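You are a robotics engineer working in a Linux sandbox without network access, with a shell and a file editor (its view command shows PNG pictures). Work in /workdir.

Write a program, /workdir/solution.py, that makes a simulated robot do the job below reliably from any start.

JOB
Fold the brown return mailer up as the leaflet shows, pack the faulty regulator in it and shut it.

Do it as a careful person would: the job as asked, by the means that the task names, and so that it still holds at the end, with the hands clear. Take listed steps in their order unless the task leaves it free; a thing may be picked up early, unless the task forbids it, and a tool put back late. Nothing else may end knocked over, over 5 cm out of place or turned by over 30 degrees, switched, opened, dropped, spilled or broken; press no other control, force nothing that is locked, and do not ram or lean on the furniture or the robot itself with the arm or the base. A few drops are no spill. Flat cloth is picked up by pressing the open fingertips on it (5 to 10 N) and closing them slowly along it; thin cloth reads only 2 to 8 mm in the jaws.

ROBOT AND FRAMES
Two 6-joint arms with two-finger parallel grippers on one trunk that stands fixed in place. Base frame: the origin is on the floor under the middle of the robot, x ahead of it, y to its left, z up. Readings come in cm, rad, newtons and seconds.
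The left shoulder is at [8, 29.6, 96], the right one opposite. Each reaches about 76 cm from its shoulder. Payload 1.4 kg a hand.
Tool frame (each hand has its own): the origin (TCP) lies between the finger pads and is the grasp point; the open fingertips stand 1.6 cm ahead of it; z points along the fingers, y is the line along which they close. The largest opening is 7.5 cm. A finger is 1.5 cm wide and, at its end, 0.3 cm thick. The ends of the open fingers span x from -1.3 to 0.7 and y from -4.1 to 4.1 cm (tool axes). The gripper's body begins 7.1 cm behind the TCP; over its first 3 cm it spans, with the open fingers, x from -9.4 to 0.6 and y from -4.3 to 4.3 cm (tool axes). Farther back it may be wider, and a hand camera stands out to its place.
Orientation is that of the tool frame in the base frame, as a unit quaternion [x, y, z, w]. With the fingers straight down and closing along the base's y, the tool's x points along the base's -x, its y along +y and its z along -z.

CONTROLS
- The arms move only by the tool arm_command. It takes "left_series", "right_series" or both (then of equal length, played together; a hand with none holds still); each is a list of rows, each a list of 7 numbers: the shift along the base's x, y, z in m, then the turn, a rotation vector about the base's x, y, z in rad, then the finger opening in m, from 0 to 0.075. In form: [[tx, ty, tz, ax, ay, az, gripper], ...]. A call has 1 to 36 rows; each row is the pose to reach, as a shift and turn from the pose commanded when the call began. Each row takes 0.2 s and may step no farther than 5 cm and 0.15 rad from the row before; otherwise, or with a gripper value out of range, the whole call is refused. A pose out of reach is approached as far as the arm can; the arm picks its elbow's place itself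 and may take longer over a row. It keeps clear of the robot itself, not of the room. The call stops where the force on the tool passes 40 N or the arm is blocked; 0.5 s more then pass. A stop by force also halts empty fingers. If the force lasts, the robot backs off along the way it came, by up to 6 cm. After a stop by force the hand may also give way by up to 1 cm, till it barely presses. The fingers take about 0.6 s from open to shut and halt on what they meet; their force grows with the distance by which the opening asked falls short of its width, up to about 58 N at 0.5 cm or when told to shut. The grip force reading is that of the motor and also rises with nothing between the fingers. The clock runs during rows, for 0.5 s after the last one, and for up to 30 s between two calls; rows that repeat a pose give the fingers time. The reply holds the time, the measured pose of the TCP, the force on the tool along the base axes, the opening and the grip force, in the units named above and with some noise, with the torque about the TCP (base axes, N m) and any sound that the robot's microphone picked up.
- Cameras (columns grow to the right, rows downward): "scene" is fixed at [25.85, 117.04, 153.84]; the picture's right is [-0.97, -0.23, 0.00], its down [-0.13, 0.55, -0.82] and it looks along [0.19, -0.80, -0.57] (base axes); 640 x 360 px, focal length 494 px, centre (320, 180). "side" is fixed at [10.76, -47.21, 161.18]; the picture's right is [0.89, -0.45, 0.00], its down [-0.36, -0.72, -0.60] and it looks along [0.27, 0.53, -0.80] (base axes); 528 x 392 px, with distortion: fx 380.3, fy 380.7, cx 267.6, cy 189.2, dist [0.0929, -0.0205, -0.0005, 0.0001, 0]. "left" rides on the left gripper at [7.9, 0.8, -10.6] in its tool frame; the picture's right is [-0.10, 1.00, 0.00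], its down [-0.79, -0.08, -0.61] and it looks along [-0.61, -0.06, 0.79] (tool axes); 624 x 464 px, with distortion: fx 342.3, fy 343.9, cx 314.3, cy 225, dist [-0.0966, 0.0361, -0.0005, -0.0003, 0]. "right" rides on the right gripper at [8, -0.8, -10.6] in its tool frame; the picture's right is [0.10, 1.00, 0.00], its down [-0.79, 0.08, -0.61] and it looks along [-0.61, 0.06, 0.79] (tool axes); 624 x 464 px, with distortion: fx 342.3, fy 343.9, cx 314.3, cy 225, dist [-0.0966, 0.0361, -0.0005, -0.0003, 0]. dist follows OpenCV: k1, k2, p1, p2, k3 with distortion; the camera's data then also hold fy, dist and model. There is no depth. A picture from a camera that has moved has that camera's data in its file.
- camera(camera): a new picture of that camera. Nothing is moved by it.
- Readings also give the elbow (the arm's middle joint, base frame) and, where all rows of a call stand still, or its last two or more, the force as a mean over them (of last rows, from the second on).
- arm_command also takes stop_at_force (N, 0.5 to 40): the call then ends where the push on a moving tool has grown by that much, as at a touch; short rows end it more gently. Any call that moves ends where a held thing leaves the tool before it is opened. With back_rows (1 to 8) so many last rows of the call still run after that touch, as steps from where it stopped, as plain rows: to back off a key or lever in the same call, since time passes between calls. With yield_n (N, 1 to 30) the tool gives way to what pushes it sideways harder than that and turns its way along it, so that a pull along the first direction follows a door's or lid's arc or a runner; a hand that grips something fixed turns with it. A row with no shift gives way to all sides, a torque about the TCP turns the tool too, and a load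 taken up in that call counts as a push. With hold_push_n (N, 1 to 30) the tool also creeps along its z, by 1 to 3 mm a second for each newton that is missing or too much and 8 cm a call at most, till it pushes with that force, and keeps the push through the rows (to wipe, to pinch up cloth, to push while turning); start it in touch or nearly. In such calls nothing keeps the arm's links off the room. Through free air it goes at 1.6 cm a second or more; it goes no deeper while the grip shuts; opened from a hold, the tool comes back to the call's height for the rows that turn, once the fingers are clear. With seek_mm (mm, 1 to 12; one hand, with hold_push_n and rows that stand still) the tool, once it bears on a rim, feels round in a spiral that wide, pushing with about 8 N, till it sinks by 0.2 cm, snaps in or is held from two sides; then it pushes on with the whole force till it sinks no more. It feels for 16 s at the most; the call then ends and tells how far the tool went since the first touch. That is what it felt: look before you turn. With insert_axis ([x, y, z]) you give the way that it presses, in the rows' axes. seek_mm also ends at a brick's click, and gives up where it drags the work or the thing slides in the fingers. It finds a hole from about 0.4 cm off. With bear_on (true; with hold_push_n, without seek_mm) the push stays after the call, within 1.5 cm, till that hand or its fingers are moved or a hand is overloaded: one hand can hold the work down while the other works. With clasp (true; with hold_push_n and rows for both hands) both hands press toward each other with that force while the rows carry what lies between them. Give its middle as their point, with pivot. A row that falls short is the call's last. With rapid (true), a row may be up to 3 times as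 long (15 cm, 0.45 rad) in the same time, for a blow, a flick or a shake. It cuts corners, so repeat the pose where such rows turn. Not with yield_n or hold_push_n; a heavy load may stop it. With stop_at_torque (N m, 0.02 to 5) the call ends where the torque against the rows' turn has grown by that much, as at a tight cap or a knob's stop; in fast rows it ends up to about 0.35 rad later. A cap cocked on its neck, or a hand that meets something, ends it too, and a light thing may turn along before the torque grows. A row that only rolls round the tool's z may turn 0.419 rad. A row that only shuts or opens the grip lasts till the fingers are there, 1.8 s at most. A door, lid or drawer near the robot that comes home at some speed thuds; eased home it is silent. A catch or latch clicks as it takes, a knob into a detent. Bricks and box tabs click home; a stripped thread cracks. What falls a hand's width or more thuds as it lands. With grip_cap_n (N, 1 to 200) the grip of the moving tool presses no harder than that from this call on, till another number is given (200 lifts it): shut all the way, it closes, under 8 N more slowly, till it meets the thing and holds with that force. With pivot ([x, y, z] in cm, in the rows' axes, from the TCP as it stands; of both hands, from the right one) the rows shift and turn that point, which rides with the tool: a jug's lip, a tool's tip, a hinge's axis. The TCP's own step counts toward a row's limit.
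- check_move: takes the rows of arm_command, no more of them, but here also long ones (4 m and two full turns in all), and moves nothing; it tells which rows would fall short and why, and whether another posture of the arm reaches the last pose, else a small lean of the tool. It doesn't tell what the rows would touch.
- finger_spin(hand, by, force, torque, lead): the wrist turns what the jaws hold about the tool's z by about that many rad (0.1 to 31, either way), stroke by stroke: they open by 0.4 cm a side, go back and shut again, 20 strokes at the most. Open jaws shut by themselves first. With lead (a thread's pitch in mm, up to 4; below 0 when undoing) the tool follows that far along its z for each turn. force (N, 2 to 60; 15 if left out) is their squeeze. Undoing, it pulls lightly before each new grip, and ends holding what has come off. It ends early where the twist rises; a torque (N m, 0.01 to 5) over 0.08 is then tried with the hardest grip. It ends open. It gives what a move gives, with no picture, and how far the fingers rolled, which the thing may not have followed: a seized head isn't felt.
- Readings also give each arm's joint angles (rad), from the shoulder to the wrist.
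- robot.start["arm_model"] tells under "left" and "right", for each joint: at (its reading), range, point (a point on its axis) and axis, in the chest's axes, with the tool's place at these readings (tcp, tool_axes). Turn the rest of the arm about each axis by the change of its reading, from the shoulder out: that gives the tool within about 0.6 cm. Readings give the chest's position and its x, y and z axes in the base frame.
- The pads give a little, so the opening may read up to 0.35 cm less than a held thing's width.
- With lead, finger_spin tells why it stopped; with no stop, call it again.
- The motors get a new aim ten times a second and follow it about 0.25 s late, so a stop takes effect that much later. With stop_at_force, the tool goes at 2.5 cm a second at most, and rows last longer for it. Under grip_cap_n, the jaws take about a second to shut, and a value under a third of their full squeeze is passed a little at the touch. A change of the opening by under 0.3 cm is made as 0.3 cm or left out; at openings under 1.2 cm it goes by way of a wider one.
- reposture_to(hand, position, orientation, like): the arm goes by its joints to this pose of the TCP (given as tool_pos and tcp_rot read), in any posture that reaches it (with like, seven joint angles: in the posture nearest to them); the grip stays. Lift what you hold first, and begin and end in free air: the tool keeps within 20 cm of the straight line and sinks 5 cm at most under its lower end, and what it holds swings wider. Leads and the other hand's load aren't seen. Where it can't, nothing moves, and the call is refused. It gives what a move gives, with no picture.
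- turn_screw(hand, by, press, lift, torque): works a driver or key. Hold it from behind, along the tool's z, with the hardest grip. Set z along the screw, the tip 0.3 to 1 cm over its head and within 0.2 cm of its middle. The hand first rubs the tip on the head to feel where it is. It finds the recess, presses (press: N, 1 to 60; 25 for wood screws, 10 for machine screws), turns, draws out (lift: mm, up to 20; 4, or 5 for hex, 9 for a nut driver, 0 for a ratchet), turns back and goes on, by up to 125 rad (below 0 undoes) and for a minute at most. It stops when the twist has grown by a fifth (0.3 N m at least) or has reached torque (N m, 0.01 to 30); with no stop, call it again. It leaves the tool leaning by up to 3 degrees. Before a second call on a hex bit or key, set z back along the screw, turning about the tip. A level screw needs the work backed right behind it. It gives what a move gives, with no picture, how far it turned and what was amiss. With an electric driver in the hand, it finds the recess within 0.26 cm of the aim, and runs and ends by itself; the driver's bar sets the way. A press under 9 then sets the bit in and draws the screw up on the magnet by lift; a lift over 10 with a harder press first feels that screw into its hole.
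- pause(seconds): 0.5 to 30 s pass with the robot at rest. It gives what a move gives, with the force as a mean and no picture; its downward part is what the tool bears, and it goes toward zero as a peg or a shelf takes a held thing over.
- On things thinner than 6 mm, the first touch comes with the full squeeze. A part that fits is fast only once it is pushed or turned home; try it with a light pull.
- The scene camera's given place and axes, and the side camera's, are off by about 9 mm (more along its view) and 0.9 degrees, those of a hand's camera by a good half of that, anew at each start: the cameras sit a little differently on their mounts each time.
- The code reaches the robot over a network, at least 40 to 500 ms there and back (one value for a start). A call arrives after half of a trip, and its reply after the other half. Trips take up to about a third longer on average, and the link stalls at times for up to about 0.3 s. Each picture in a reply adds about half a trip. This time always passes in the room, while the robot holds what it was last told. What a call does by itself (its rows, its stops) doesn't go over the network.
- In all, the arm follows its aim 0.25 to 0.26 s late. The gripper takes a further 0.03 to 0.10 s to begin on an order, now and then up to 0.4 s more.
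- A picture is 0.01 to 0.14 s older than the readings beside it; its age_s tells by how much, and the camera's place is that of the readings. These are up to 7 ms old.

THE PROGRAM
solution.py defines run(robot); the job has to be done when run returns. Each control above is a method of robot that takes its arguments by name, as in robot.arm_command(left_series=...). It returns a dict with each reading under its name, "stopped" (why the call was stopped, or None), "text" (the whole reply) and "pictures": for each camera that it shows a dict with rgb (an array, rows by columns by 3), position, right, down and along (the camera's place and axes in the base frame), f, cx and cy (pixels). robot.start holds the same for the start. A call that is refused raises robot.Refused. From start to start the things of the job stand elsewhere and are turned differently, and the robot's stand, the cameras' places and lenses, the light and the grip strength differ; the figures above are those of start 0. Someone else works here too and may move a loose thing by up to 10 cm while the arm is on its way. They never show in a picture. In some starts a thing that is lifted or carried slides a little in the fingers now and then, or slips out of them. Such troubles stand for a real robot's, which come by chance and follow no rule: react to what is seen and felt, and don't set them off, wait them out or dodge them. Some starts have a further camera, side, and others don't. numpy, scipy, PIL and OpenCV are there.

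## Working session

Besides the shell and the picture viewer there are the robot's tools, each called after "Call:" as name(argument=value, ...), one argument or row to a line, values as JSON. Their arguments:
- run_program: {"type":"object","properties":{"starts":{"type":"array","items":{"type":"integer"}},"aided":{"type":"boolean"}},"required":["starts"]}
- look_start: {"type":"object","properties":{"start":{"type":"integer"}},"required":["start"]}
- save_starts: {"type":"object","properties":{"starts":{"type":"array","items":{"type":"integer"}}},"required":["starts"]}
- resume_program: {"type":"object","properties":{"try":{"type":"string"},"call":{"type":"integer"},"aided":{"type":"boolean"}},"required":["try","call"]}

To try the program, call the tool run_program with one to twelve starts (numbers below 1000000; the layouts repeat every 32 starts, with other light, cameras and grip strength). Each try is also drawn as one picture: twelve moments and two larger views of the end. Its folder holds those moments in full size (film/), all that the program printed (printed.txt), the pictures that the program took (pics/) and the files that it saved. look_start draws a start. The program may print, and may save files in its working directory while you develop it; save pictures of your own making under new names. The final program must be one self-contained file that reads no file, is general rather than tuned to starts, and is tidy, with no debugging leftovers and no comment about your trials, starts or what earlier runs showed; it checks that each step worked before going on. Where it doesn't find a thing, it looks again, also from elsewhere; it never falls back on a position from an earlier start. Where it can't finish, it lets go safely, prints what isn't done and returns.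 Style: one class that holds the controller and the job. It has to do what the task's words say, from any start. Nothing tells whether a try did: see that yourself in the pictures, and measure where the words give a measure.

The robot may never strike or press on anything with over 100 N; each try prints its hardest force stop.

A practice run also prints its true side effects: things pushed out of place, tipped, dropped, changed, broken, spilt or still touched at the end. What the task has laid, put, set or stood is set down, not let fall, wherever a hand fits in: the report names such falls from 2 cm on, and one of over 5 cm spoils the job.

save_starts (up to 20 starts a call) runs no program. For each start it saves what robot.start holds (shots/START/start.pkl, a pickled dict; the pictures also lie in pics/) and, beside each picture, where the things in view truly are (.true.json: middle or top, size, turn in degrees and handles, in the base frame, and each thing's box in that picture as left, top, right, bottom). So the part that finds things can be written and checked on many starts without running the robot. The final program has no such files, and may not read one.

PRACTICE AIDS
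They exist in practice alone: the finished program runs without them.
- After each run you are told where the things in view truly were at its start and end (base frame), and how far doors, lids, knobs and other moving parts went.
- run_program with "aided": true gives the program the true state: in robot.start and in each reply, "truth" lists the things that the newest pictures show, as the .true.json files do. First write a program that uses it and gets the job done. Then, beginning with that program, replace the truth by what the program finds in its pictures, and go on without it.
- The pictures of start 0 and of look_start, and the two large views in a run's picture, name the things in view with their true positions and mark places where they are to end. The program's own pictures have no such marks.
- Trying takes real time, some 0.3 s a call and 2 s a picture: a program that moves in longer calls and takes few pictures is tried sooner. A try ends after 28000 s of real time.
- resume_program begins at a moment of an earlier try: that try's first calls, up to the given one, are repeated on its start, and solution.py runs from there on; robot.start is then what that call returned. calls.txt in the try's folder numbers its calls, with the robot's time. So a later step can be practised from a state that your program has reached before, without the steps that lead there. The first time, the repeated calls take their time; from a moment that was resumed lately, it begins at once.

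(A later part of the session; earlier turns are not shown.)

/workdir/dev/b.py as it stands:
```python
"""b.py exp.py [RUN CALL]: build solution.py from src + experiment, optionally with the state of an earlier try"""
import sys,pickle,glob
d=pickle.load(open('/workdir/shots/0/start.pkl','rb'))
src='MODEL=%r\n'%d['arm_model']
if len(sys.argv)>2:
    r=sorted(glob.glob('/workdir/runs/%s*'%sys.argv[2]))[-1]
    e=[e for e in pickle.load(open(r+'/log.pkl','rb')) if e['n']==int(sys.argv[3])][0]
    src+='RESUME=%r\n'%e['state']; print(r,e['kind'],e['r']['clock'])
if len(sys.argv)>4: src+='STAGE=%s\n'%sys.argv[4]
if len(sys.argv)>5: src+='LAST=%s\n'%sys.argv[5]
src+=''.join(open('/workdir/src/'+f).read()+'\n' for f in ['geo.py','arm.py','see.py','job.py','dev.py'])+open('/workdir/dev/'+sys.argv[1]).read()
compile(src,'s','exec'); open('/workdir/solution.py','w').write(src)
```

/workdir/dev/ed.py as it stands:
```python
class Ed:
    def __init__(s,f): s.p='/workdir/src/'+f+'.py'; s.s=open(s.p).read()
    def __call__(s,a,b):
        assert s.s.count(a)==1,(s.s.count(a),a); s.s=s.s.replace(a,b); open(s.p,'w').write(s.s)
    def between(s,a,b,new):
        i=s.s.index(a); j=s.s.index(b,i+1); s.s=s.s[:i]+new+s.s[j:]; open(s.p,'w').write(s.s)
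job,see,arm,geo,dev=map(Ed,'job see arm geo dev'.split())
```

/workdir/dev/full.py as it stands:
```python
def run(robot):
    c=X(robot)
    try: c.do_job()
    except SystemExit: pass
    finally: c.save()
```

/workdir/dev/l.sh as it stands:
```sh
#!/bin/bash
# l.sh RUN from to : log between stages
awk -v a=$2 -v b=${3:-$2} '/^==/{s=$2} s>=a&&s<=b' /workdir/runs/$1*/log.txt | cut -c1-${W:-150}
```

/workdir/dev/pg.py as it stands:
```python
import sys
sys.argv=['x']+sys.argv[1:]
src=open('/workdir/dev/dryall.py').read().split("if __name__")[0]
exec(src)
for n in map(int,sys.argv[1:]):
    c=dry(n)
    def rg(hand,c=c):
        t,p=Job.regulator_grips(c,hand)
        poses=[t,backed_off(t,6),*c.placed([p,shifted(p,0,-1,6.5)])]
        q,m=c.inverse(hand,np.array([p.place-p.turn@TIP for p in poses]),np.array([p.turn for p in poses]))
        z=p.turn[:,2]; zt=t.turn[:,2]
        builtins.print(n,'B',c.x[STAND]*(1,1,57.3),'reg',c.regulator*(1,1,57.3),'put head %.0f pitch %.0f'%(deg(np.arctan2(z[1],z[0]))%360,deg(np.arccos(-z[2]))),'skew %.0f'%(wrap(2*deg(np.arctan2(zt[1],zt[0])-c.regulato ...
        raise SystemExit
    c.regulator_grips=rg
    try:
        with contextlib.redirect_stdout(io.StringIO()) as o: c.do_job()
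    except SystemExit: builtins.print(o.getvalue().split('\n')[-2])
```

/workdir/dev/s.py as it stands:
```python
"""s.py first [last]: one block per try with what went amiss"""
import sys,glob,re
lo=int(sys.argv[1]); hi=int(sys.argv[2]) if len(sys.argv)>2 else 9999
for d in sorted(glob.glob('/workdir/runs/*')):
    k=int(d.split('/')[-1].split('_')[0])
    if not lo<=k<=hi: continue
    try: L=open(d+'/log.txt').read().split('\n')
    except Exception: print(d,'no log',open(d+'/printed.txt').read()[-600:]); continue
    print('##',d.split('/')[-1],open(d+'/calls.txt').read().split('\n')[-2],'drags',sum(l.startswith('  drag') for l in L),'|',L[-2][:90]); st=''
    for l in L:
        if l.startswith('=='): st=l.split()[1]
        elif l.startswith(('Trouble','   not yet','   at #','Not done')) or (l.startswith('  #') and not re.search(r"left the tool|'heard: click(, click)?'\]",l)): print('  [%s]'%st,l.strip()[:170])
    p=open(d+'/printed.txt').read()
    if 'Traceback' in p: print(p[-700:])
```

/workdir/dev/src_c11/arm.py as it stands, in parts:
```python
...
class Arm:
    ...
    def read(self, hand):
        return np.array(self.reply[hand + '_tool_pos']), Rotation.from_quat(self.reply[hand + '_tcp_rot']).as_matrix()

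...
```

```bash
cd /workdir && cat > dev/e1.py <<'EOF'
exec(open('/workdir/dev/ed.py').read())
job("min(margin.min(), 0.3) + 0.15 * min(hand_gap, 1) + 0.06 * min(wrist_gap, 3) - 0.004 * choice[2]","2 * min(margin.min(), 0.14) + 0.1 * min(margin.min(), 0.3) + 0.15 * min(hand_gap, 1) + 0.06 * min(wrist_gap, 3) - 0.004 * choice[2]")
job("""            return 2 * min(margin.min(), 0.14) + 0.1 * min(margin.min(), 0.3) + 0.15""","""            reach = np.interp(margin.min(), [-1, 0.14, 0.3], [-2.3, 0, 0.02])
            return reach + 0.15""")
EOF
python3 dev/e1.py; timeout 500 python3 dev/pg.py 23 20; python3 dev/b.py full.py
```

```text
23 B [ 42.    11.   -84.01] reg [ 58.2  -8.5 -45. ] put head 160 pitch 40 skew 0 margin [0.16 0.14 1.18 1.2 ] gaps [array([-0.06,  0.5 ]), array([2.09, 4.21])]
20 B [ 41.79  13.   -83.74] reg [ 60.   -11.6  126.01] put head 172 pitch 40 skew 12 margin [0.3  0.36 1.08 1.08] gaps [array([0.06, 0.52]), array([0.49, 2.86])]
```

Call:
run_program(
  starts=[19,22,7,24,25,26],
  aided=true,
)

```text
start 19: the program ran to its end; ended at 943 s after 343 calls; force stops 0; side effects: none; picture: runs/084_start19/film.png
truly, at the start (base frame, cm): brown return mailer middle [49.5, 19.9, 74.1], turned -32.0 degrees; faulty regulator middle [53.4, -25.6, 76.0], turned -50.0 degrees; brown return mailer inside top [49.7, 20.3, 74.3], turned -32.0 degrees; brown return mailer front wall middle [45.0, 13.0, 74.1], turned to 0.0 degrees (shut 90.0, open 0.0); brown return mailer left inner wall middle [34.4, 29.6, 74.1], turned to 0.0 degrees (shut 90.0, open 0.0); brown return mailer right front ear middle [54.8, 6.9, 74.1], turned to -0.0 degrees (shut 90.0, open 0.0); regulator tray middle [53.1, -25.3, 74.7], turned -50.0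 degrees; brown return mailer left front ear middle [35.4, 19.2, 74.1], turned to -0.0 degrees (shut 90.0, open 0.0); brown return mailer left wall top middle [36.9, 28.0, 74.1], turned to 0.0 degrees (shut 90.0, open 0.0); brown return mailer left back ear middle [44.2, 33.0, 74.1], turned to 0.0 degrees (shut 90.0, open 0.0); brown return mailer left outer wall middle [39.4, 26.4, 74.1], turned to -0.0 degrees (shut 90.0, open 0.0); brown return mailer left lid wing middle [49.9, 39.3, 74.1], turned to 0.0 degrees (shut 90.0, open 0.0); brown return mailer right outer wall middle [59.6, 13.5, 74.1], turned to -0.0 degrees (shut 90.0, open 0.0); brown return mailer right wall top middle [62.1, 11.9, 74.1], turned to 0.0 degrees (shut 90.0, open 0.0); brown return mailer right inner wall middle [64.6, 10.3, 74.1], turned to 0.0 degrees (shut 90.0, open 0.0)
truly, at the end (base frame, cm): brown return mailer middle [40.1, 12.1, 74.1], turned -87.0 degrees; faulty regulator middle [40.3, 13.0, 75.9], turned 83.0 degrees; brown return mailer inside top [40.5, 12.1, 74.3], turned -87.0 degrees; brown return mailer left wall top middle [39.6, 21.1, 79.4], turned to 92.1 degrees (shut 90.0, open 0.0); brown return mailer left front ear middle [36.3, 20.9, 76.7], turned to 89.5 degrees (shut 90.0, open 0.0); brown return mailer left outer wall middle [39.5, 21.4, 76.8], turned to 89.5 degrees (shut 90.0, open 0.0); brown return mailer left inner wall middle [39.6, 20.7, 76.8], turned to 87.1 degrees (shut 90.0, open 0.0); brown return mailer left lid wing middle [39.6, 20.2, 77.3], turned to 91.7 degrees (shut 90.0, open 0.0); brown return mailer left back ear middle [42.7, 21.2, 76.6], turned to 89.5 degrees (shut 90.0, open 0.0); regulator tray middle [53.1, -25.3, 74.7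], turned -50.0 degrees; brown return mailer lid middle [40.1, 12.1, 79.2], turned to 91.0 degrees (shut 90.0, open 0.0); brown return mailer front wall middle [34.4, 11.7, 76.8], turned to 89.1 degrees (shut 90.0, open 0.0); brown return mailer tuck flap middle [34.7, 11.8, 76.7], turned to 88.5 degrees (shut 90.0, open 0.0); brown return mailer back wall middle [45.7, 12.4, 76.8], turned to 91.4 degrees (shut 90.0, open 0.0)
truly, parts that move: brown return mailer front wall turns from 90 (shut) to 0 (open) degrees: 0 at the start, 0 to 91.9 on the way, 89.1 at the end; brown return mailer left inner wall turns from 90 (shut) to 0 (open) degrees: 0 at the start, 0 to 109.3 on the way, 87.1 at the end; brown return mailer right front ear turns from 90 (shut) to 0 (open) degrees: -0 at the start, -0 to 156.2 on the way, 89.5 at the end; brown return mailer left front ear turns from 90 (shut) to 0 (open) degrees: -0 at the start, -0 to 166.9 on the way, 89.5 at the end; brown return mailer left wall top turns from 90 (shut) to 0 (open) degrees: 0 at the start, 0 to 98.8 on the way, 92.1 at the end; brown return mailer left back ear turns from 90 (shut) to 0 (open) degrees: 0 at the start, -46.1 to 144.4 on the way, 89.5 at the end; brown return mailer left outer wall turns from 90 (shut) to 0 (open) degrees: -0 at the start, -0.2 to 90.5 on the way, 89.5 at the end; brown return mailer left lid wing turns from 90 (shut) to 0 (open) degrees: 0 at the start, 0 to 154.2 on the way, 91.7 at the end
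20 343 The regulator is packed and the mailer is shut.

start 22: the program ran to its end; ended at 979 s after 356 calls; force stops 0; side effects: none; picture: runs/084_start22/film.png
truly, at the start (base frame, cm): brown return mailer middle [39.6, 12.2, 74.1], turned -113.0 degrees; faulty regulator middle [41.7, -22.3, 76.0], turned 58.0 degrees; brown return mailer inside top [40.0, 12.1, 74.3], turned -113.0 degrees; brown return mailer front wall middle [32.0, 15.4, 74.1], turned to 0.0 degrees (shut 90.0, open 0.0); brown return mailer left front ear middle [36.5, 25.9, 74.1], turned to -0.0 degrees (shut 90.0, open 0.0); brown return mailer left outer wall middle [44.2, 23.3, 74.1], turned to -0.0 degrees (shut 90.0, open 0.0); brown return mailer left wall top middle [45.4, 26.1, 74.1], turned to 0.0 degrees (shut 90.0, open 0.0); brown return mailer right front ear middle [27.6, 4.8, 74.1], turned to -0.0 degrees (shut 90.0, open 0.0); brown return mailer back wall middle [47.3, 9.0, 74.1], turned to -0.0 degrees (shut 90.0, open 0.0); brown return mailer right outer wall middle [35.0, 1.1, 74.1], turned to -0.0 degrees (shut 90.0, open 0.0); brown return mailer left inner wall middle [46.5, 28.8, 74.1], turned to 0.0 degrees (shut 90.0, open 0.0); brown return mailer left back ear middle [51.5, 19.7, 74.1], turned to 0.0 degrees (shut 90.0, open 0.0); brown return mailer right wall top middle [33.8, -1.6, 74.1], turned to 0.0 degrees (shut 90.0, open 0.0); brown return mailer right back ear middle [42.7, -1.5, 74.1], turned to 0.0 degrees (shut 90.0, open 0.0); brown return mailer right inner wall middle [32.7, -4.3, 74.1], turned to 0.0 degrees (shut 90.0, open 0.0); brown return mailer lid middle [54.8, 5.9, 74.1], turned to -0.0 degrees (shut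 90.0, open 0.0)
truly, at the end (base frame, cm): brown return mailer middle [38.8, 11.3, 74.1], turned -87.0 degrees; faulty regulator middle [39.5, 11.9, 75.9], turned 96.0 degrees; brown return mailer inside top [39.2, 11.3, 74.3], turned -87.0 degrees; regulator tray middle [41.5, -22.6, 74.7], turned 58.0 degrees; brown return mailer left wall top middle [38.3, 20.3, 79.4], turned to 91.9 degrees (shut 90.0, open 0.0); brown return mailer left front ear middle [35.1, 20.1, 76.7], turned to 89.5 degrees (shut 90.0, open 0.0); brown return mailer left outer wall middle [38.3, 20.6, 76.8], turned to 89.5 degrees (shut 90.0, open 0.0); brown return mailer left inner wall middle [38.3, 19.9, 76.8], turned to 87.3 degrees (shut 90.0, open 0.0); brown return mailer left lid wing middle [38.4, 19.3, 77.3], turned to 94.7 degrees (shut 90.0, open 0.0); brown return mailer left back ear middle [41.4, 20.5, 76.6], turned to 89.5 degrees (shut 90.0, open 0.0); brown return mailer lid middle [38.8, 11.3, 79.2], turned to 91.0 degrees (shut 90.0, open 0.0); brown return mailer front wall middle [33.1, 11.0, 76.8], turned to 89.1 degrees (shut 90.0, open 0.0); brown return mailer tuck flap middle [33.4, 11.0, 76.7], turned to 88.5 degrees (shut 90.0, open 0.0); brown return mailer back wall middle [44.4, 11.6, 76.8], turned to 91.4 degrees (shut 90.0, open 0.0)
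truly, parts that move: brown return mailer front wall turns from 90 (shut) to 0 (open) degrees: 0 at the start, 0 to 91.4 on the way, 89.1 at the end; brown return mailer left front ear turns from 90 (shut) to 0 (open) degrees: -0 at the start, -0 to 167.1 on the way, 89.5 at the end; brown return mailer left outer wall turns from 90 (shut) to 0 (open) degrees: -0 at the start, -0 to 90.5 on the way, 89.5 at the end; brown return mailer left wall top turns from 90 (shut) to 0 (open) degrees: 0 at the start, 0 to 98.1 on the way, 91.9 at the end; brown return mailer right front ear turns from 90 (shut) to 0 (open) degrees: -0 at the start, -0.1 to 156.3 on the way, 89.5 at the end; brown return mailer back wall turns from 90 (shut) to 0 (open) degrees: -0 at the start, -0 to 151.8 on the way, 91.4 at the end; brown return mailer right outer wall turns from 90 (shut) to 0 (open) degrees: -0 at the start, -0 to 90.2 on the way, 89.5 at the end; brown return mailer left inner wall turns from 90 (shut) to 0 (open) degrees: 0 at the start, 0 to 110 on the way, 87.3 at the end
20 356 The regulator is packed and the mailer is shut.

start 7: the program ran to its end; ended at 941 s after 348 calls; force stops 0; side effects: none; picture: runs/084_start7/film.png
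truly, at the start (base frame, cm): brown return mailer middle [46.5, 20.9, 74.1], turned -17.0 degrees; faulty regulator middle [52.2, -13.7, 76.0], turned 155.0 degrees; brown return mailer inside top [46.7, 21.3, 74.3], turned -17.0 degrees; brown return mailer left outer wall middle [35.1, 24.5, 74.1], turned to -0.0 degrees (shut 90.0, open 0.0); brown return mailer left wall top middle [32.2, 25.4, 74.1], turned to -0.0 degrees (shut 90.0, open 0.0); brown return mailer left front ear middle [33.2, 16.6, 74.1], turned to -0.0 degrees (shut 90.0, open 0.0); brown return mailer left inner wall middle [29.4, 26.3, 74.1], turned to 0.0 degrees (shut 90.0, open 0.0); brown return mailer left back ear middle [38.1, 32.2, 74.1], turned to 0.0 degrees (shut 90.0, open 0.0); brown return mailer front wall middle [44.1, 13.0, 74.1], turned to 0.0 degrees (shut 90.0, open 0.0); brown return mailer back wall middle [49.0, 28.9, 74.1], turned to -0.0 degrees (shut 90.0, open 0.0); brown return mailer left lid wing middle [41.9, 39.8, 74.1], turned to 0.0 degrees (shut 90.0, open 0.0); brown return mailer lid middle [51.5, 36.6, 74.1], turned to -0.0 degrees (shut 90.0, open 0.0); brown return mailer right outer wall middle [58.0, 17.3, 74.1], turned to -0.0 degrees (shut 90.0, open 0.0); brown return mailer right front ear middle [55.0, 9.7, 74.1], turned to -0.0 degrees (shut 90.0, open 0.0); brown return mailer right back ear middle [59.9, 25.3, 74.1], turned to 0.0 degrees (shut 90.0, open 0.0); brown return mailer right wall top middle [60.8, 16.4, 74.1], turned to 0.0 degrees (shut 90.0, open 0.0)
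truly, at the end (base frame, cm): brown return mailer middle [44.3, 17.4, 74.1], turned -85.0 degrees; faulty regulator middle [52.2, -13.7, 76.0], turned 155.0 degrees; brown return mailer inside top [44.7, 17.4, 74.3], turned -85.0 degrees; brown return mailer left inner wall middle [42.8, 35.2, 74.2], turned to -0.1 degrees (shut 90.0, open 0.0); brown return mailer left wall top middle [43.0, 32.3, 74.2], turned to 0.0 degrees (shut 90.0, open 0.0); brown return mailer left front ear middle [38.4, 25.5, 77.6], turned to 98.9 degrees (shut 90.0, open 0.0); brown return mailer left lid wing middle [49.9, 28.0, 85.0], turned to 0.1 degrees (shut 90.0, open 0.0); brown return mailer left outer wall middle [43.3, 29.3, 74.2], turned to 0.5 degrees (shut 90.0, open 0.0); brown return mailer left back ear middle [46.9, 26.8, 76.8], turned to 87.0 degrees (shut 90.0, open 0.0); brown return mailer tuck flap middle [50.4, 17.9, 92.6], turned to 21.4 degrees (shut 90.0, open 0.0); brown return mailer front wall middle [37.1, 16.8, 76.3], turned to 53.3 degrees (shut 90.0, open 0.0); brown return mailer lid middle [50.7, 17.9, 84.9], turned to 0.3 degrees (shut 90.0, open 0.0); brown return mailer back wall middle [50.1, 17.9, 76.8], turned to 85.7 degrees (shut 90.0, open 0.0); regulator tray middle [52.6, -13.9, 74.7], turned 155.0 degrees
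truly, parts that move: brown return mailer left outer wall turns from 90 (shut) to 0 (open) degrees: -0 at the start, -0 to 5.8 on the way, 0.5 at the end; brown return mailer left wall top turns from 90 (shut) to 0 (open) degrees: -0 at the start, -0 to 0.2 on the way, 0 at the end; brown return mailer left front ear turns from 90 (shut) to 0 (open) degrees: -0 at the start, -0 to 166.5 on the way, 98.9 at the end; brown return mailer left inner wall turns from 90 (shut) to 0 (open) degrees: 0 at the start, -0.1 to 0 on the way, -0.1 at the end; brown return mailer left back ear turns from 90 (shut) to 0 (open) degrees: 0 at the start, -51.8 to 147.4 on the way, 87 at the end; brown return mailer front wall turns from 90 (shut) to 0 (open) degrees: 0 at the start, 0 to 91.8 on the way, 53.3 at the end; brown return mailer back wall turns from 90 (shut) to 0 (open) degrees: -0 at the start, -0.1 to 152.6 on the way, 85.7 at the end; brown return mailer left lid wing turns from 90 (shut) to 0 (open) degrees: 0 at the start, 0 to 0.2 on the way, 0.1 at the end
12 348 #347 l (44.8 16.5 -87) err(0.5 -0.9 -1.7) front 53 innerR 66 frontearR 85 | front=53 innerR!(66)=89 983/44 81%284 s27

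start 24: the program ran to its end; ended at 905 s after 316 calls; force stops 0; side effects: none; picture: runs/084_start24/film.png
truly, at the start (base frame, cm): brown return mailer middle [42.0, 11.0, 74.1], turned 20.0 degrees; faulty regulator middle [52.4, -23.4, 76.0], turned -29.0 degrees; brown return mailer inside top [41.8, 11.4, 74.3], turned 20.0 degrees; brown return mailer left back ear middle [28.4, 14.8, 74.1], turned to 0.0 degrees (shut 90.0, open 0.0); brown return mailer left outer wall middle [30.7, 7.0, 74.1], turned to -0.0 degrees (shut 90.0, open 0.0); brown return mailer left wall top middle [27.9, 6.0, 74.1], turned to -0.0 degrees (shut 90.0, open 0.0); brown return mailer left lid wing middle [26.9, 23.2, 74.1], turned to 0.0 degrees (shut 90.0, open 0.0); brown return mailer left inner wall middle [25.1, 5.0, 74.1], turned to -0.0 degrees (shut 90.0, open 0.0); brown return mailer back wall middle [39.2, 18.8, 74.1], turned to -0.0 degrees (shut 90.0, open 0.0); brown return mailer lid middle [36.4, 26.5, 74.1], turned to -0.0 degrees (shut 90.0, open 0.0); brown return mailer left front ear middle [33.9, -0.5, 74.1], turned to -0.0 degrees (shut 90.0, open 0.0); brown return mailer front wall middle [44.8, 3.2, 74.1], turned to 0.0 degrees (shut 90.0, open 0.0); brown return mailer tuck flap middle [33.8, 33.8, 74.1], turned to -0.0 degrees (shut 90.0, open 0.0); brown return mailer right back ear middle [50.0, 22.6, 74.1], turned to 0.0 degrees (shut 90.0, open 0.0); brown return mailer right lid wing middle [45.9, 30.0, 74.1], turned to 0.0 degrees (shut 90.0, open 0.0); brown return mailer right outer wall middle [53.3, 15.1, 74.1], turned to -0.0 degrees (shut 90.0, open 0.0)
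truly, at the end (base frame, cm): brown return mailer middle [40.4, 10.8, 74.1], turned -88.0 degrees; faulty regulator middle [41.0, 10.6, 75.9], turned 92.0 degrees; brown return mailer inside top [40.8, 10.9, 74.3], turned -88.0 degrees; brown return mailer left wall top middle [40.1, 19.9, 79.4], turned to 91.5 degrees (shut 90.0, open 0.0); brown return mailer left front ear middle [36.9, 19.7, 76.7], turned to 89.5 degrees (shut 90.0, open 0.0); brown return mailer left outer wall middle [40.1, 20.2, 76.8], turned to 89.5 degrees (shut 90.0, open 0.0); brown return mailer left inner wall middle [40.1, 19.5, 76.8], turned to 87.7 degrees (shut 90.0, open 0.0); brown return mailer left lid wing middle [40.1, 18.9, 77.3], turned to 93.6 degrees (shut 90.0, open 0.0); brown return mailer left back ear middle [43.2, 20.0, 76.6], turned to 89.5 degrees (shut 90.0, open 0.0); regulator tray middle [52.1, -23.2, 74.7], turned -29.0 degrees; brown return mailer lid middle [40.5, 10.9, 79.2], turned to 91.1 degrees (shut 90.0, open 0.0); brown return mailer front wall middle [34.8, 10.6, 76.8], turned to 89.1 degrees (shut 90.0, open 0.0); brown return mailer tuck flap middle [35.1, 10.6, 76.7], turned to 88.5 degrees (shut 90.0, open 0.0); brown return mailer back wall middle [46.0, 11.1, 76.8], turned to 91.4 degrees (shut 90.0, open 0.0)
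truly, parts that move: brown return mailer left back ear turns from 90 (shut) to 0 (open) degrees: 0 at the start, -49.7 to 149.1 on the way, 89.5 at the end; brown return mailer left outer wall turns from 90 (shut) to 0 (open) degrees: -0 at the start, -0 to 90.5 on the way, 89.5 at the end; brown return mailer left wall top turns from 90 (shut) to 0 (open) degrees: -0 at the start, -0 to 98.3 on the way, 91.5 at the end; brown return mailer left lid wing turns from 90 (shut) to 0 (open) degrees: 0 at the start, 0 to 157.9 on the way, 93.6 at the end; brown return mailer left inner wall turns from 90 (shut) to 0 (open) degrees: -0 at the start, -0 to 106.7 on the way, 87.7 at the end; brown return mailer back wall turns from 90 (shut) to 0 (open) degrees: -0 at the start, -0.1 to 152 on the way, 91.4 at the end; brown return mailer lid turns from 90 (shut) to 0 (open) degrees: -0 at the start, -10.4 to 91.1 on the way, 91.1 at the end; brown return mailer left front ear turns from 90 (shut) to 0 (open) degrees: -0 at the start, -0 to 160.4 on the way, 89.5 at the end
20 316 The regulator is packed and the mailer is shut.

start 25: the program ran to its end; ended at 932 s after 342 calls; force stops 0; side effects: none; picture: runs/084_start25/film.png
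truly, at the start (base frame, cm): brown return mailer middle [48.5, 21.3, 74.1], turned -103.0 degrees; faulty regulator middle [56.1, -15.0, 76.0], turned 99.0 degrees; brown return mailer inside top [48.9, 21.2, 74.3], turned -103.0 degrees; brown return mailer front wall middle [40.5, 23.2, 74.1], turned to 0.0 degrees (shut 90.0, open 0.0); brown return mailer left front ear middle [43.2, 34.4, 74.1], turned to -0.0 degrees (shut 90.0, open 0.0); brown return mailer right front ear middle [37.9, 12.0, 74.1], turned to -0.0 degrees (shut 90.0, open 0.0); brown return mailer left outer wall middle [51.3, 33.0, 74.1], turned to -0.0 degrees (shut 90.0, open 0.0); brown return mailer left wall top middle [51.9, 35.9, 74.1], turned to 0.0 degrees (shut 90.0, open 0.0); brown return mailer left inner wall middle [52.6, 38.8, 74.1], turned to 0.0 degrees (shut 90.0, open 0.0); brown return mailer right outer wall middle [45.8, 9.7, 74.1], turned to -0.0 degrees (shut 90.0, open 0.0); brown return mailer right wall top middle [45.1, 6.7, 74.1], turned to 0.0 degrees (shut 90.0, open 0.0); brown return mailer back wall middle [56.6, 19.4, 74.1], turned to -0.0 degrees (shut 90.0, open 0.0); brown return mailer left back ear middle [59.1, 30.6, 74.1], turned to 0.0 degrees (shut 90.0, open 0.0); brown return mailer right inner wall middle [44.4, 3.9, 74.1], turned to 0.0 degrees (shut 90.0, open 0.0); brown return mailer right back ear middle [53.8, 8.3, 74.1], turned to 0.0 degrees (shut 90.0, open 0.0); brown return mailer lid middle [64.5, 17.6, 74.1], turned to -0.0 degrees (shut 90.0, open 0.0)
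truly, at the end (base frame, cm): brown return mailer middle [41.6, 11.3, 74.1], turned -87.0 degrees; faulty regulator middle [42.1, 11.4, 75.9], turned 93.0 degrees; brown return mailer inside top [42.0, 11.3, 74.3], turned -87.0 degrees; brown return mailer left wall top middle [41.2, 20.3, 79.4], turned to 92.5 degrees (shut 90.0, open 0.0); brown return mailer left front ear middle [37.9, 20.2, 76.7], turned to 89.5 degrees (shut 90.0, open 0.0); brown return mailer left outer wall middle [41.1, 20.7, 76.8], turned to 89.5 degrees (shut 90.0, open 0.0); brown return mailer left inner wall middle [41.2, 20.0, 76.8], turned to 86.7 degrees (shut 90.0, open 0.0); brown return mailer left lid wing middle [41.2, 19.4, 77.3], turned to 93.0 degrees (shut 90.0, open 0.0); brown return mailer left back ear middle [44.3, 20.5, 76.6], turned to 89.5 degrees (shut 90.0, open 0.0); brown return mailer lid middle [41.7, 11.3, 79.2], turned to 91.0 degrees (shut 90.0, open 0.0); brown return mailer front wall middle [36.0, 11.0, 76.8], turned to 89.0 degrees (shut 90.0, open 0.0); brown return mailer tuck flap middle [36.3, 11.0, 76.7], turned to 88.5 degrees (shut 90.0, open 0.0); regulator tray middle [56.2, -15.4, 74.7], turned 99.0 degrees; brown return mailer back wall middle [47.2, 11.6, 76.8], turned to 91.4 degrees (shut 90.0, open 0.0)
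truly, parts that move: brown return mailer front wall turns from 90 (shut) to 0 (open) degrees: 0 at the start, 0 to 96.1 on the way, 89 at the end; brown return mailer left front ear turns from 90 (shut) to 0 (open) degrees: -0 at the start, -0 to 165.3 on the way, 89.5 at the end; brown return mailer right front ear turns from 90 (shut) to 0 (open) degrees: -0 at the start, -0 to 155.4 on the way, 89.5 at the end; brown return mailer left outer wall turns from 90 (shut) to 0 (open) degrees: -0 at the start, -0.1 to 90.5 on the way, 89.5 at the end; brown return mailer left wall top turns from 90 (shut) to 0 (open) degrees: 0 at the start, 0 to 98.7 on the way, 92.5 at the end; brown return mailer left inner wall turns from 90 (shut) to 0 (open) degrees: 0 at the start, 0 to 110.4 on the way, 86.7 at the end; brown return mailer right outer wall turns from 90 (shut) to 0 (open) degrees: -0 at the start, -0 to 90.5 on the way, 89.5 at the end; brown return mailer right wall top turns from 90 (shut) to 0 (open) degrees: 0 at the start, -0.1 to 98.2 on the way, 92.6 at the end
20 342 The regulator is packed and the mailer is shut.

start 26: the program ran to its end; ended at 967 s after 378 calls; force stops 0; side effects: none; picture: runs/084_start26/film.png
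truly, at the start (base frame, cm): brown return mailer middle [46.7, 18.0, 74.1], turned -68.0 degrees; faulty regulator middle [52.5, -20.9, 76.0], turned 174.0 degrees; brown return mailer inside top [47.1, 18.1, 74.3], turned -68.0 degrees; brown return mailer left front ear middle [34.9, 25.6, 74.1], turned to -0.0 degrees (shut 90.0, open 0.0); brown return mailer left outer wall middle [42.3, 29.1, 74.1], turned to -0.0 degrees (shut 90.0, open 0.0); brown return mailer left wall top middle [41.2, 31.9, 74.1], turned to 0.0 degrees (shut 90.0, open 0.0); brown return mailer left inner wall middle [40.1, 34.6, 74.1], turned to 0.0 degrees (shut 90.0, open 0.0); brown return mailer front wall middle [39.0, 14.9, 74.1], turned to 0.0 degrees (shut 90.0, open 0.0); brown return mailer left back ear middle [50.1, 31.6, 74.1], turned to 0.0 degrees (shut 90.0, open 0.0); brown return mailer back wall middle [54.4, 21.0, 74.1], turned to -0.0 degrees (shut 90.0, open 0.0); brown return mailer right front ear middle [43.3, 4.3, 74.1], turned to -0.0 degrees (shut 90.0, open 0.0); brown return mailer left lid wing middle [58.4, 33.5, 74.1], turned to 0.0 degrees (shut 90.0, open 0.0); brown return mailer right outer wall middle [51.1, 6.8, 74.1], turned to -0.0 degrees (shut 90.0, open 0.0); brown return mailer lid middle [62.0, 24.0, 74.1], turned to -0.0 degrees (shut 90.0, open 0.0); brown return mailer right wall top middle [52.2, 4.0, 74.1], turned to 0.0 degrees (shut 90.0, open 0.0); brown return mailer right back ear middle [58.5, 10.3, 74.1], turned to 0.0 degrees (shut 90.0, open 0.0)
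truly, at the end (base frame, cm): brown return mailer middle [41.6, 9.8, 74.1], turned -90.0 degrees; faulty regulator middle [42.1, 9.3, 75.9], turned -89.0 degrees; brown return mailer inside top [42.0, 9.8, 74.3], turned -90.0 degrees; brown return mailer left wall top middle [41.5, 18.9, 79.4], turned to 92.1 degrees (shut 90.0, open 0.0); brown return mailer left front ear middle [38.3, 18.8, 76.7], turned to 89.5 degrees (shut 90.0, open 0.0); brown return mailer left outer wall middle [41.5, 19.2, 76.8], turned to 89.5 degrees (shut 90.0, open 0.0); brown return mailer left inner wall middle [41.5, 18.5, 76.8], turned to 87.1 degrees (shut 90.0, open 0.0); brown return mailer left lid wing middle [41.5, 18.0, 77.3], turned to 90.0 degrees (shut 90.0, open 0.0); brown return mailer left back ear middle [44.6, 18.9, 76.6], turned to 89.5 degrees (shut 90.0, open 0.0); regulator tray middle [52.9, -21.0, 74.7], turned 174.0 degrees; brown return mailer front wall middle [35.9, 9.8, 76.8], turned to 89.1 degrees (shut 90.0, open 0.0); brown return mailer tuck flap middle [36.2, 9.8, 76.7], turned to 88.5 degrees (shut 90.0, open 0.0); brown return mailer lid middle [41.6, 9.8, 79.2], turned to 91.0 degrees (shut 90.0, open 0.0)
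truly, parts that move: brown return mailer left front ear turns from 90 (shut) to 0 (open) degrees: -0 at the start, -0 to 167.2 on the way, 89.5 at the end; brown return mailer left outer wall turns from 90 (shut) to 0 (open) degrees: -0 at the start, -0 to 90.5 on the way, 89.5 at the end; brown return mailer left wall top turns from 90 (shut) to 0 (open) degrees: 0 at the start, 0 to 98.7 on the way, 92.1 at the end; brown return mailer left inner wall turns from 90 (shut) to 0 (open) degrees: 0 at the start, 0 to 111.4 on the way, 87.1 at the end; brown return mailer front wall turns from 90 (shut) to 0 (open) degrees: 0 at the start, 0 to 91.4 on the way, 89.1 at the end; brown return mailer left back ear turns from 90 (shut) to 0 (open) degrees: 0 at the start, -55.4 to 148.9 on the way, 89.5 at the end; brown return mailer back wall turns from 90 (shut) to 0 (open) degrees: -0 at the start, -0.1 to 153.7 on the way, 91.4 at the end; brown return mailer right front ear turns from 90 (shut) to 0 (open) degrees: -0 at the start, -0 to 152.4 on the way, 89.5 at the end
20 378 The regulator is packed and the mailer is shut.
```

```bash
cd /workdir; python3 dev/s.py 084; bash dev/l.sh 084_start7 11 12 | cut -c1-220
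```

```text
## 084_start19 343 942.5 s arm_command drags 3 | The regulator is packed and the mailer is shut.
## 084_start22 356 978.9 s arm_command drags 4 | The regulator is packed and the mailer is shut.
  [17] not yet folding the crease "wingR" [33]
  [19] not yet folding the crease "wingL" [34]
## 084_start24 316 904.8 s arm_command drags 1 | The regulator is packed and the mailer is shut.
## 084_start25 342 931.9 s arm_command drags 4 | The regulator is packed and the mailer is shut.
## 084_start26 378 967.3 s arm_command drags 4 | The regulator is packed and the mailer is shut.
  [9] Trouble while folding the crease "backearR": the mailer is not as expected
  [9] at #152 <lambda>>fold_ear>approach>look
  [9] not yet folding the crease "backearR" [6]
## 084_start7 348 941.1 s arm_command drags 2 | #347 l (44.8 16.5 -87) err(0.5 -0.9 -1.7) front 53 innerR 66 frontearR 85 | front=53 inner
  [12] not yet rolling in a side wall [48, 56, 60]
  [12] not yet rolling in a side wall [48, 53, 63]
  [12] not yet rolling in a side wall [50, 31, 84]
  [12] not yet rolling in a side wall [89, 60, 89]
  [12] Not done: rolling in a side wall, and all that comes after it.
== 11 folding the crease "backearL" 153
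#155 l (42.5 17.3 -84) err(0.5 -0.7 -1.4)  |  525/14 87%175 s3 
#158 peek l  backearL 147 F [-1.06 -0.6   0.3 ] w 0.0
#160 l (42.6 17.3 -84) err(0.6 -0.7 -1.3) backearL 88 | back=76 backearL=88 1111/13 93%280 s2 
== 12 rolling in a side wall 160
#162 r (43.3 17.3 -83) err(0.0 -0.8 -1.4) front 53 | front=55 1213/27 76%285 s13 
#165 l (43.6 17.0 -82) err(0.3 -1.1 -0.9)  |  485/27 89%178 s3 
   pinch 0.23
#169 r (44.0 17.0 -82) err(0.5 -0.9 -1.2) front 90 |  597/41 83%331 s7 f0.44
#171 r (44.0 17.3 -82) err(0.5 -0.6 -1.4)  |  248/3 88%191 s5 
#176 r (44.1 17.1 -82) err(0.6 -0.8 -0.8) back 92 |  538/15 91%252 s11 
   plan right outerR tilt 4 margin 0.49 gap -0.1 1 41
#182 peek r  back 83 outerR 90 topR 72 innerR 68 wingR 4 F [ 0.95 -0.43  2.2 ] w 3.72
#184 peek r  topR 69 innerR 111 F [-4.96  5.02  4.2 ] w 0.86
#187 peek r   F [-0.48  0.17 11.8 ] w 0.86
#189 peek r   F [-1.58 -0.49 20.1 ] w 0.86
#191 peek r   F [ 2.93 -5.85 26.4 ] w 0.86
#194 peek r   F [-2.    1.59 12.2 ] w 0.86
#196 peek r   F [-1.33 -0.83 19.9 ] w 0.86
#198 peek r   F [ 2.86 -5.64 25.4 ] w 0.86
#201 peek r  topR 72 innerR 108 F [-2.48  1.75  8.4 ] w 0.94
#203 peek r   F [-0.24 -0.27 10.1 ] w 0.94
#205 peek r   F [ 0.34 -0.45 10.5 ] w 0.94
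#208 peek r   F [-3.96  4.99  7.5 ] w 0.86
#210 peek r   F [-2.36  2.65 14.8 ] w 0.86
#212 peek r   F [-0.25 -0.37 20.9 ] w 0.86
#215 r (43.9 16.4 -82) err(0.6 -1.0 -0.9) outerR 52 innerR 67 | outerR=48 topR=56 innerR!(67)=60 533/15 68%316 s38 f0.28
   not yet rolling in a side wall [48, 56, 60]
#217 r (43.9 16.6 -84) err(0.6 -0.8 -2.8) topR 43 | topR!(43)=55 innerR!(67)=59 255/4 92%176 s12 
#222 r (43.9 16.8 -83) err(0.6 -0.6 -1.7) back 92 | topR!(43)=54 innerR!(67)=58 553/28 85%220 s10 
#225 peek r  outerR 89 topR 57 innerR 89 F [-0.97  2.03 -0.3 ] w 3.54
#227 peek r  back 89 topR 68 innerR 112 F [ 5.07 -4.74 -0.2 ] w 0.83
#230 peek r   F [-1.6   2.61  2.5 ] w 0.91
#232 peek r   F [-1.76  1.32 10.6 ] w 0.91
#234 peek r   F [ 0.75 -1.3  14.3 ] w 0.91
#237 peek r tilt 1  F [-4.7  6.2  3.1] w 0.86
#239 peek r tilt 1  F [ 1.62 -1.6   9.7 ] w 0.86
#241 peek r   F [-0.48  1.87 16.3 ] w 0.86
#244 peek r  back 86 F [-1.96  2.15 15.8 ] w 0.83
#246 peek r   F [ 5.39 -6.28 21.9 ] w 0.83
#248 peek r   F [ 3.39 -4.53 27.  ] w 0.83
#251 peek r   F [ 3.21 -4.31  9.6 ] w 0.86
#253 peek r   F [ 2.68 -2.84 16.7 ] w 0.86
#255 peek r   F [ 0.95 -2.13 24.9 ] w 0.86
#258 r (43.8 16.3 -83) err(0.7 -0.9 -0.7) innerR 67 | outerR=48 topR=53 innerR=63 513/4 74%291 s23 f0.31
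   not yet rolling in a side wall [48, 53, 63]
#260 r (43.6 16.6 -84) err(0.5 -0.6 -2.5) topR 43 | topR!(43)=52 257/7 93%165 s9 
#265 r (43.6 16.6 -83) err(0.5 -0.6 -1.4) back 92 outerR 52 | topR!(43)=52 569/27 81%233 s7 
#268 peek r  outerR 89 topR 53 innerR 90 F [ 2.13 -2.46  1.7 ] w 3.69
#270 peek r  back 89 topR 69 innerR 111 F [-6.15  6.05  0.7 ] w 0.86
#273 peek r   F [ 5.66 -4.18  5.6 ] w 0.91
#275 peek r   F [-1.45  1.38 11.  ] w 0.91
#277 peek r  topR 72 innerR 108 F [ 2.45 -2.3  13.2 ] w 0.91
#280 peek r   F [-4.4   5.44  7.5 ] w 0.86
#282 peek r   F [-0.37  0.24 12.5 ] w 0.86
#284 peek r   F [ 3.47 -5.64 21.  ] w 0.86
#287 peek r  back 86 F [ 1.08 -1.94  9.3 ] w 0.91
#289 peek r   F [-1.17  0.34  9.2 ] w 0.94
#291 peek r   F [-0.12 -0.19  9.8 ] w 0.94
#294 peek r   F [-3.99  4.69  6.8 ] w 0.86
#296 peek r   F [-2.46  3.1  15.8 ] w 0.86
#298 peek r   F [-0.54 -0.34 21.4 ] w 0.86
#301 r (43.5 16.2 -83) err(0.6 -0.9 -0.8) innerR 67 | outerR=50 topR=31 innerR!(67)=84 514/9 75%288 s2 f0.45
   not yet rolling in a side wall [50, 31, 84]
#303 r (43.4 16.5 -85) err(0.5 -0.6 -2.2) topR 43 | topR!(43)=33 innerR!(67)=82 238/2 92%157 s6 
#308 r (43.5 16.4 -84) err(0.6 -0.7 -1.3) back 92 outerR 52 | topR!(43)=31 innerR!(67)=83 599/44 80%238 s6 
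#311 peek r  outerR 88 topR 54 innerR 90 F [ 2.28 -0.35  2.2 ] w 3.67
#313 peek r  back 89 topR 67 innerR 113 F [-5.18  6.   -0.9 ] w 0.86
#316 peek r   F [-1.05  0.52 10.5 ] w 0.91
#318 peek r  topR 71 innerR 109 F [-0.93  1.61 13.5 ] w 0.94
#320 peek r   F [ 0.26 -1.34 14.  ] w 0.91
#323 peek r  topR 67 innerR 113 F [ 4.46 -6.12  9.1 ] w 0.86
#325 peek r   F [-1.35  1.45 18.9 ] w 0.86
#327 peek r   F [ 4.65 -4.43 24.2 ] w 0.86
#330 peek r  back 86 topR 72 innerR 108 F [-0.59  1.07 10.1 ] w 0.94
#332 peek r   F [ 2.55 -3.4  10.2 ] w 0.94
#334 peek r   F [ 3.23 -2.67 10.  ] w 0.94
#337 peek r   F [ 0.78 -2.1   9.8 ] w 0.86
#339 peek r   F [-1.01  0.91 17.9 ] w 0.86
#341 peek r   F [ 0.49 -1.96 23.9 ] w 0.86
#344 r (43.6 16.2 -83) err(0.7 -0.9 -0.9)  | outerR=89 topR!(70)=60 innerR!(108)=89 459/0 78%333 s1 f0.43
   not yet rolling in a side wall [89, 60, 89]
Not done: rolling in a side wall, and all that comes after it.
#347 l (44.8 16.5 -87) err(0.5 -0.9 -1.7) front 53 innerR 66 frontearR 85 | front=53 innerR!(66)=89 983/44 81%284 s27 
```

```bash
cd /workdir && python3 dev/mont.py 084_start7 3 620 182 184 191 198 212 215; cat dev/mont.py | head -30
```

```text
6 (1860, 922)
import sys,glob,os,pickle
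from PIL import Image, ImageDraw
# usage: mont.py run cols width n1 n2 a-b ...   (call numbers of pictures; none = all)
run=sys.argv[1]; cols=int(sys.argv[2]); W=int(sys.argv[3])
d=sorted(glob.glob(f'/workdir/runs/{run}*'))[-1]
L=[e for e in pickle.load(open(d+'/log.pkl','rb')) if e['kind']=='pic']
if len(sys.argv)>4:
    want=[]
    for a in sys.argv[4:]:
        if '-' in a: lo,hi=map(int,a.split('-')); want+=range(lo,hi+1)
        else: want.append(int(a))
    L=[e for e in L if e['n'] in want]
Hh=int(W*464/624)
im=Image.new('RGB',(W*cols,Hh*((len(L)+cols-1)//cols)))
for i,e in enumerate(L):
    a=Image.fromarray(e['pic']['rgb']); k=min(W/a.width,Hh/a.height); a=a.resize((int(a.width*k),int(a.height*k)),Image.LANCZOS)
    ImageDraw.Draw(a).text((4,4),'%d %s %s'%(e['n'],e['cam'],e['tag']),fill='yellow',stroke_width=1,stroke_fill='black'); im.paste(a,(i%cols*W,i//cols*Hh))
im.save('/workdir/dev/m.png'); print(len(L),im.size)
```

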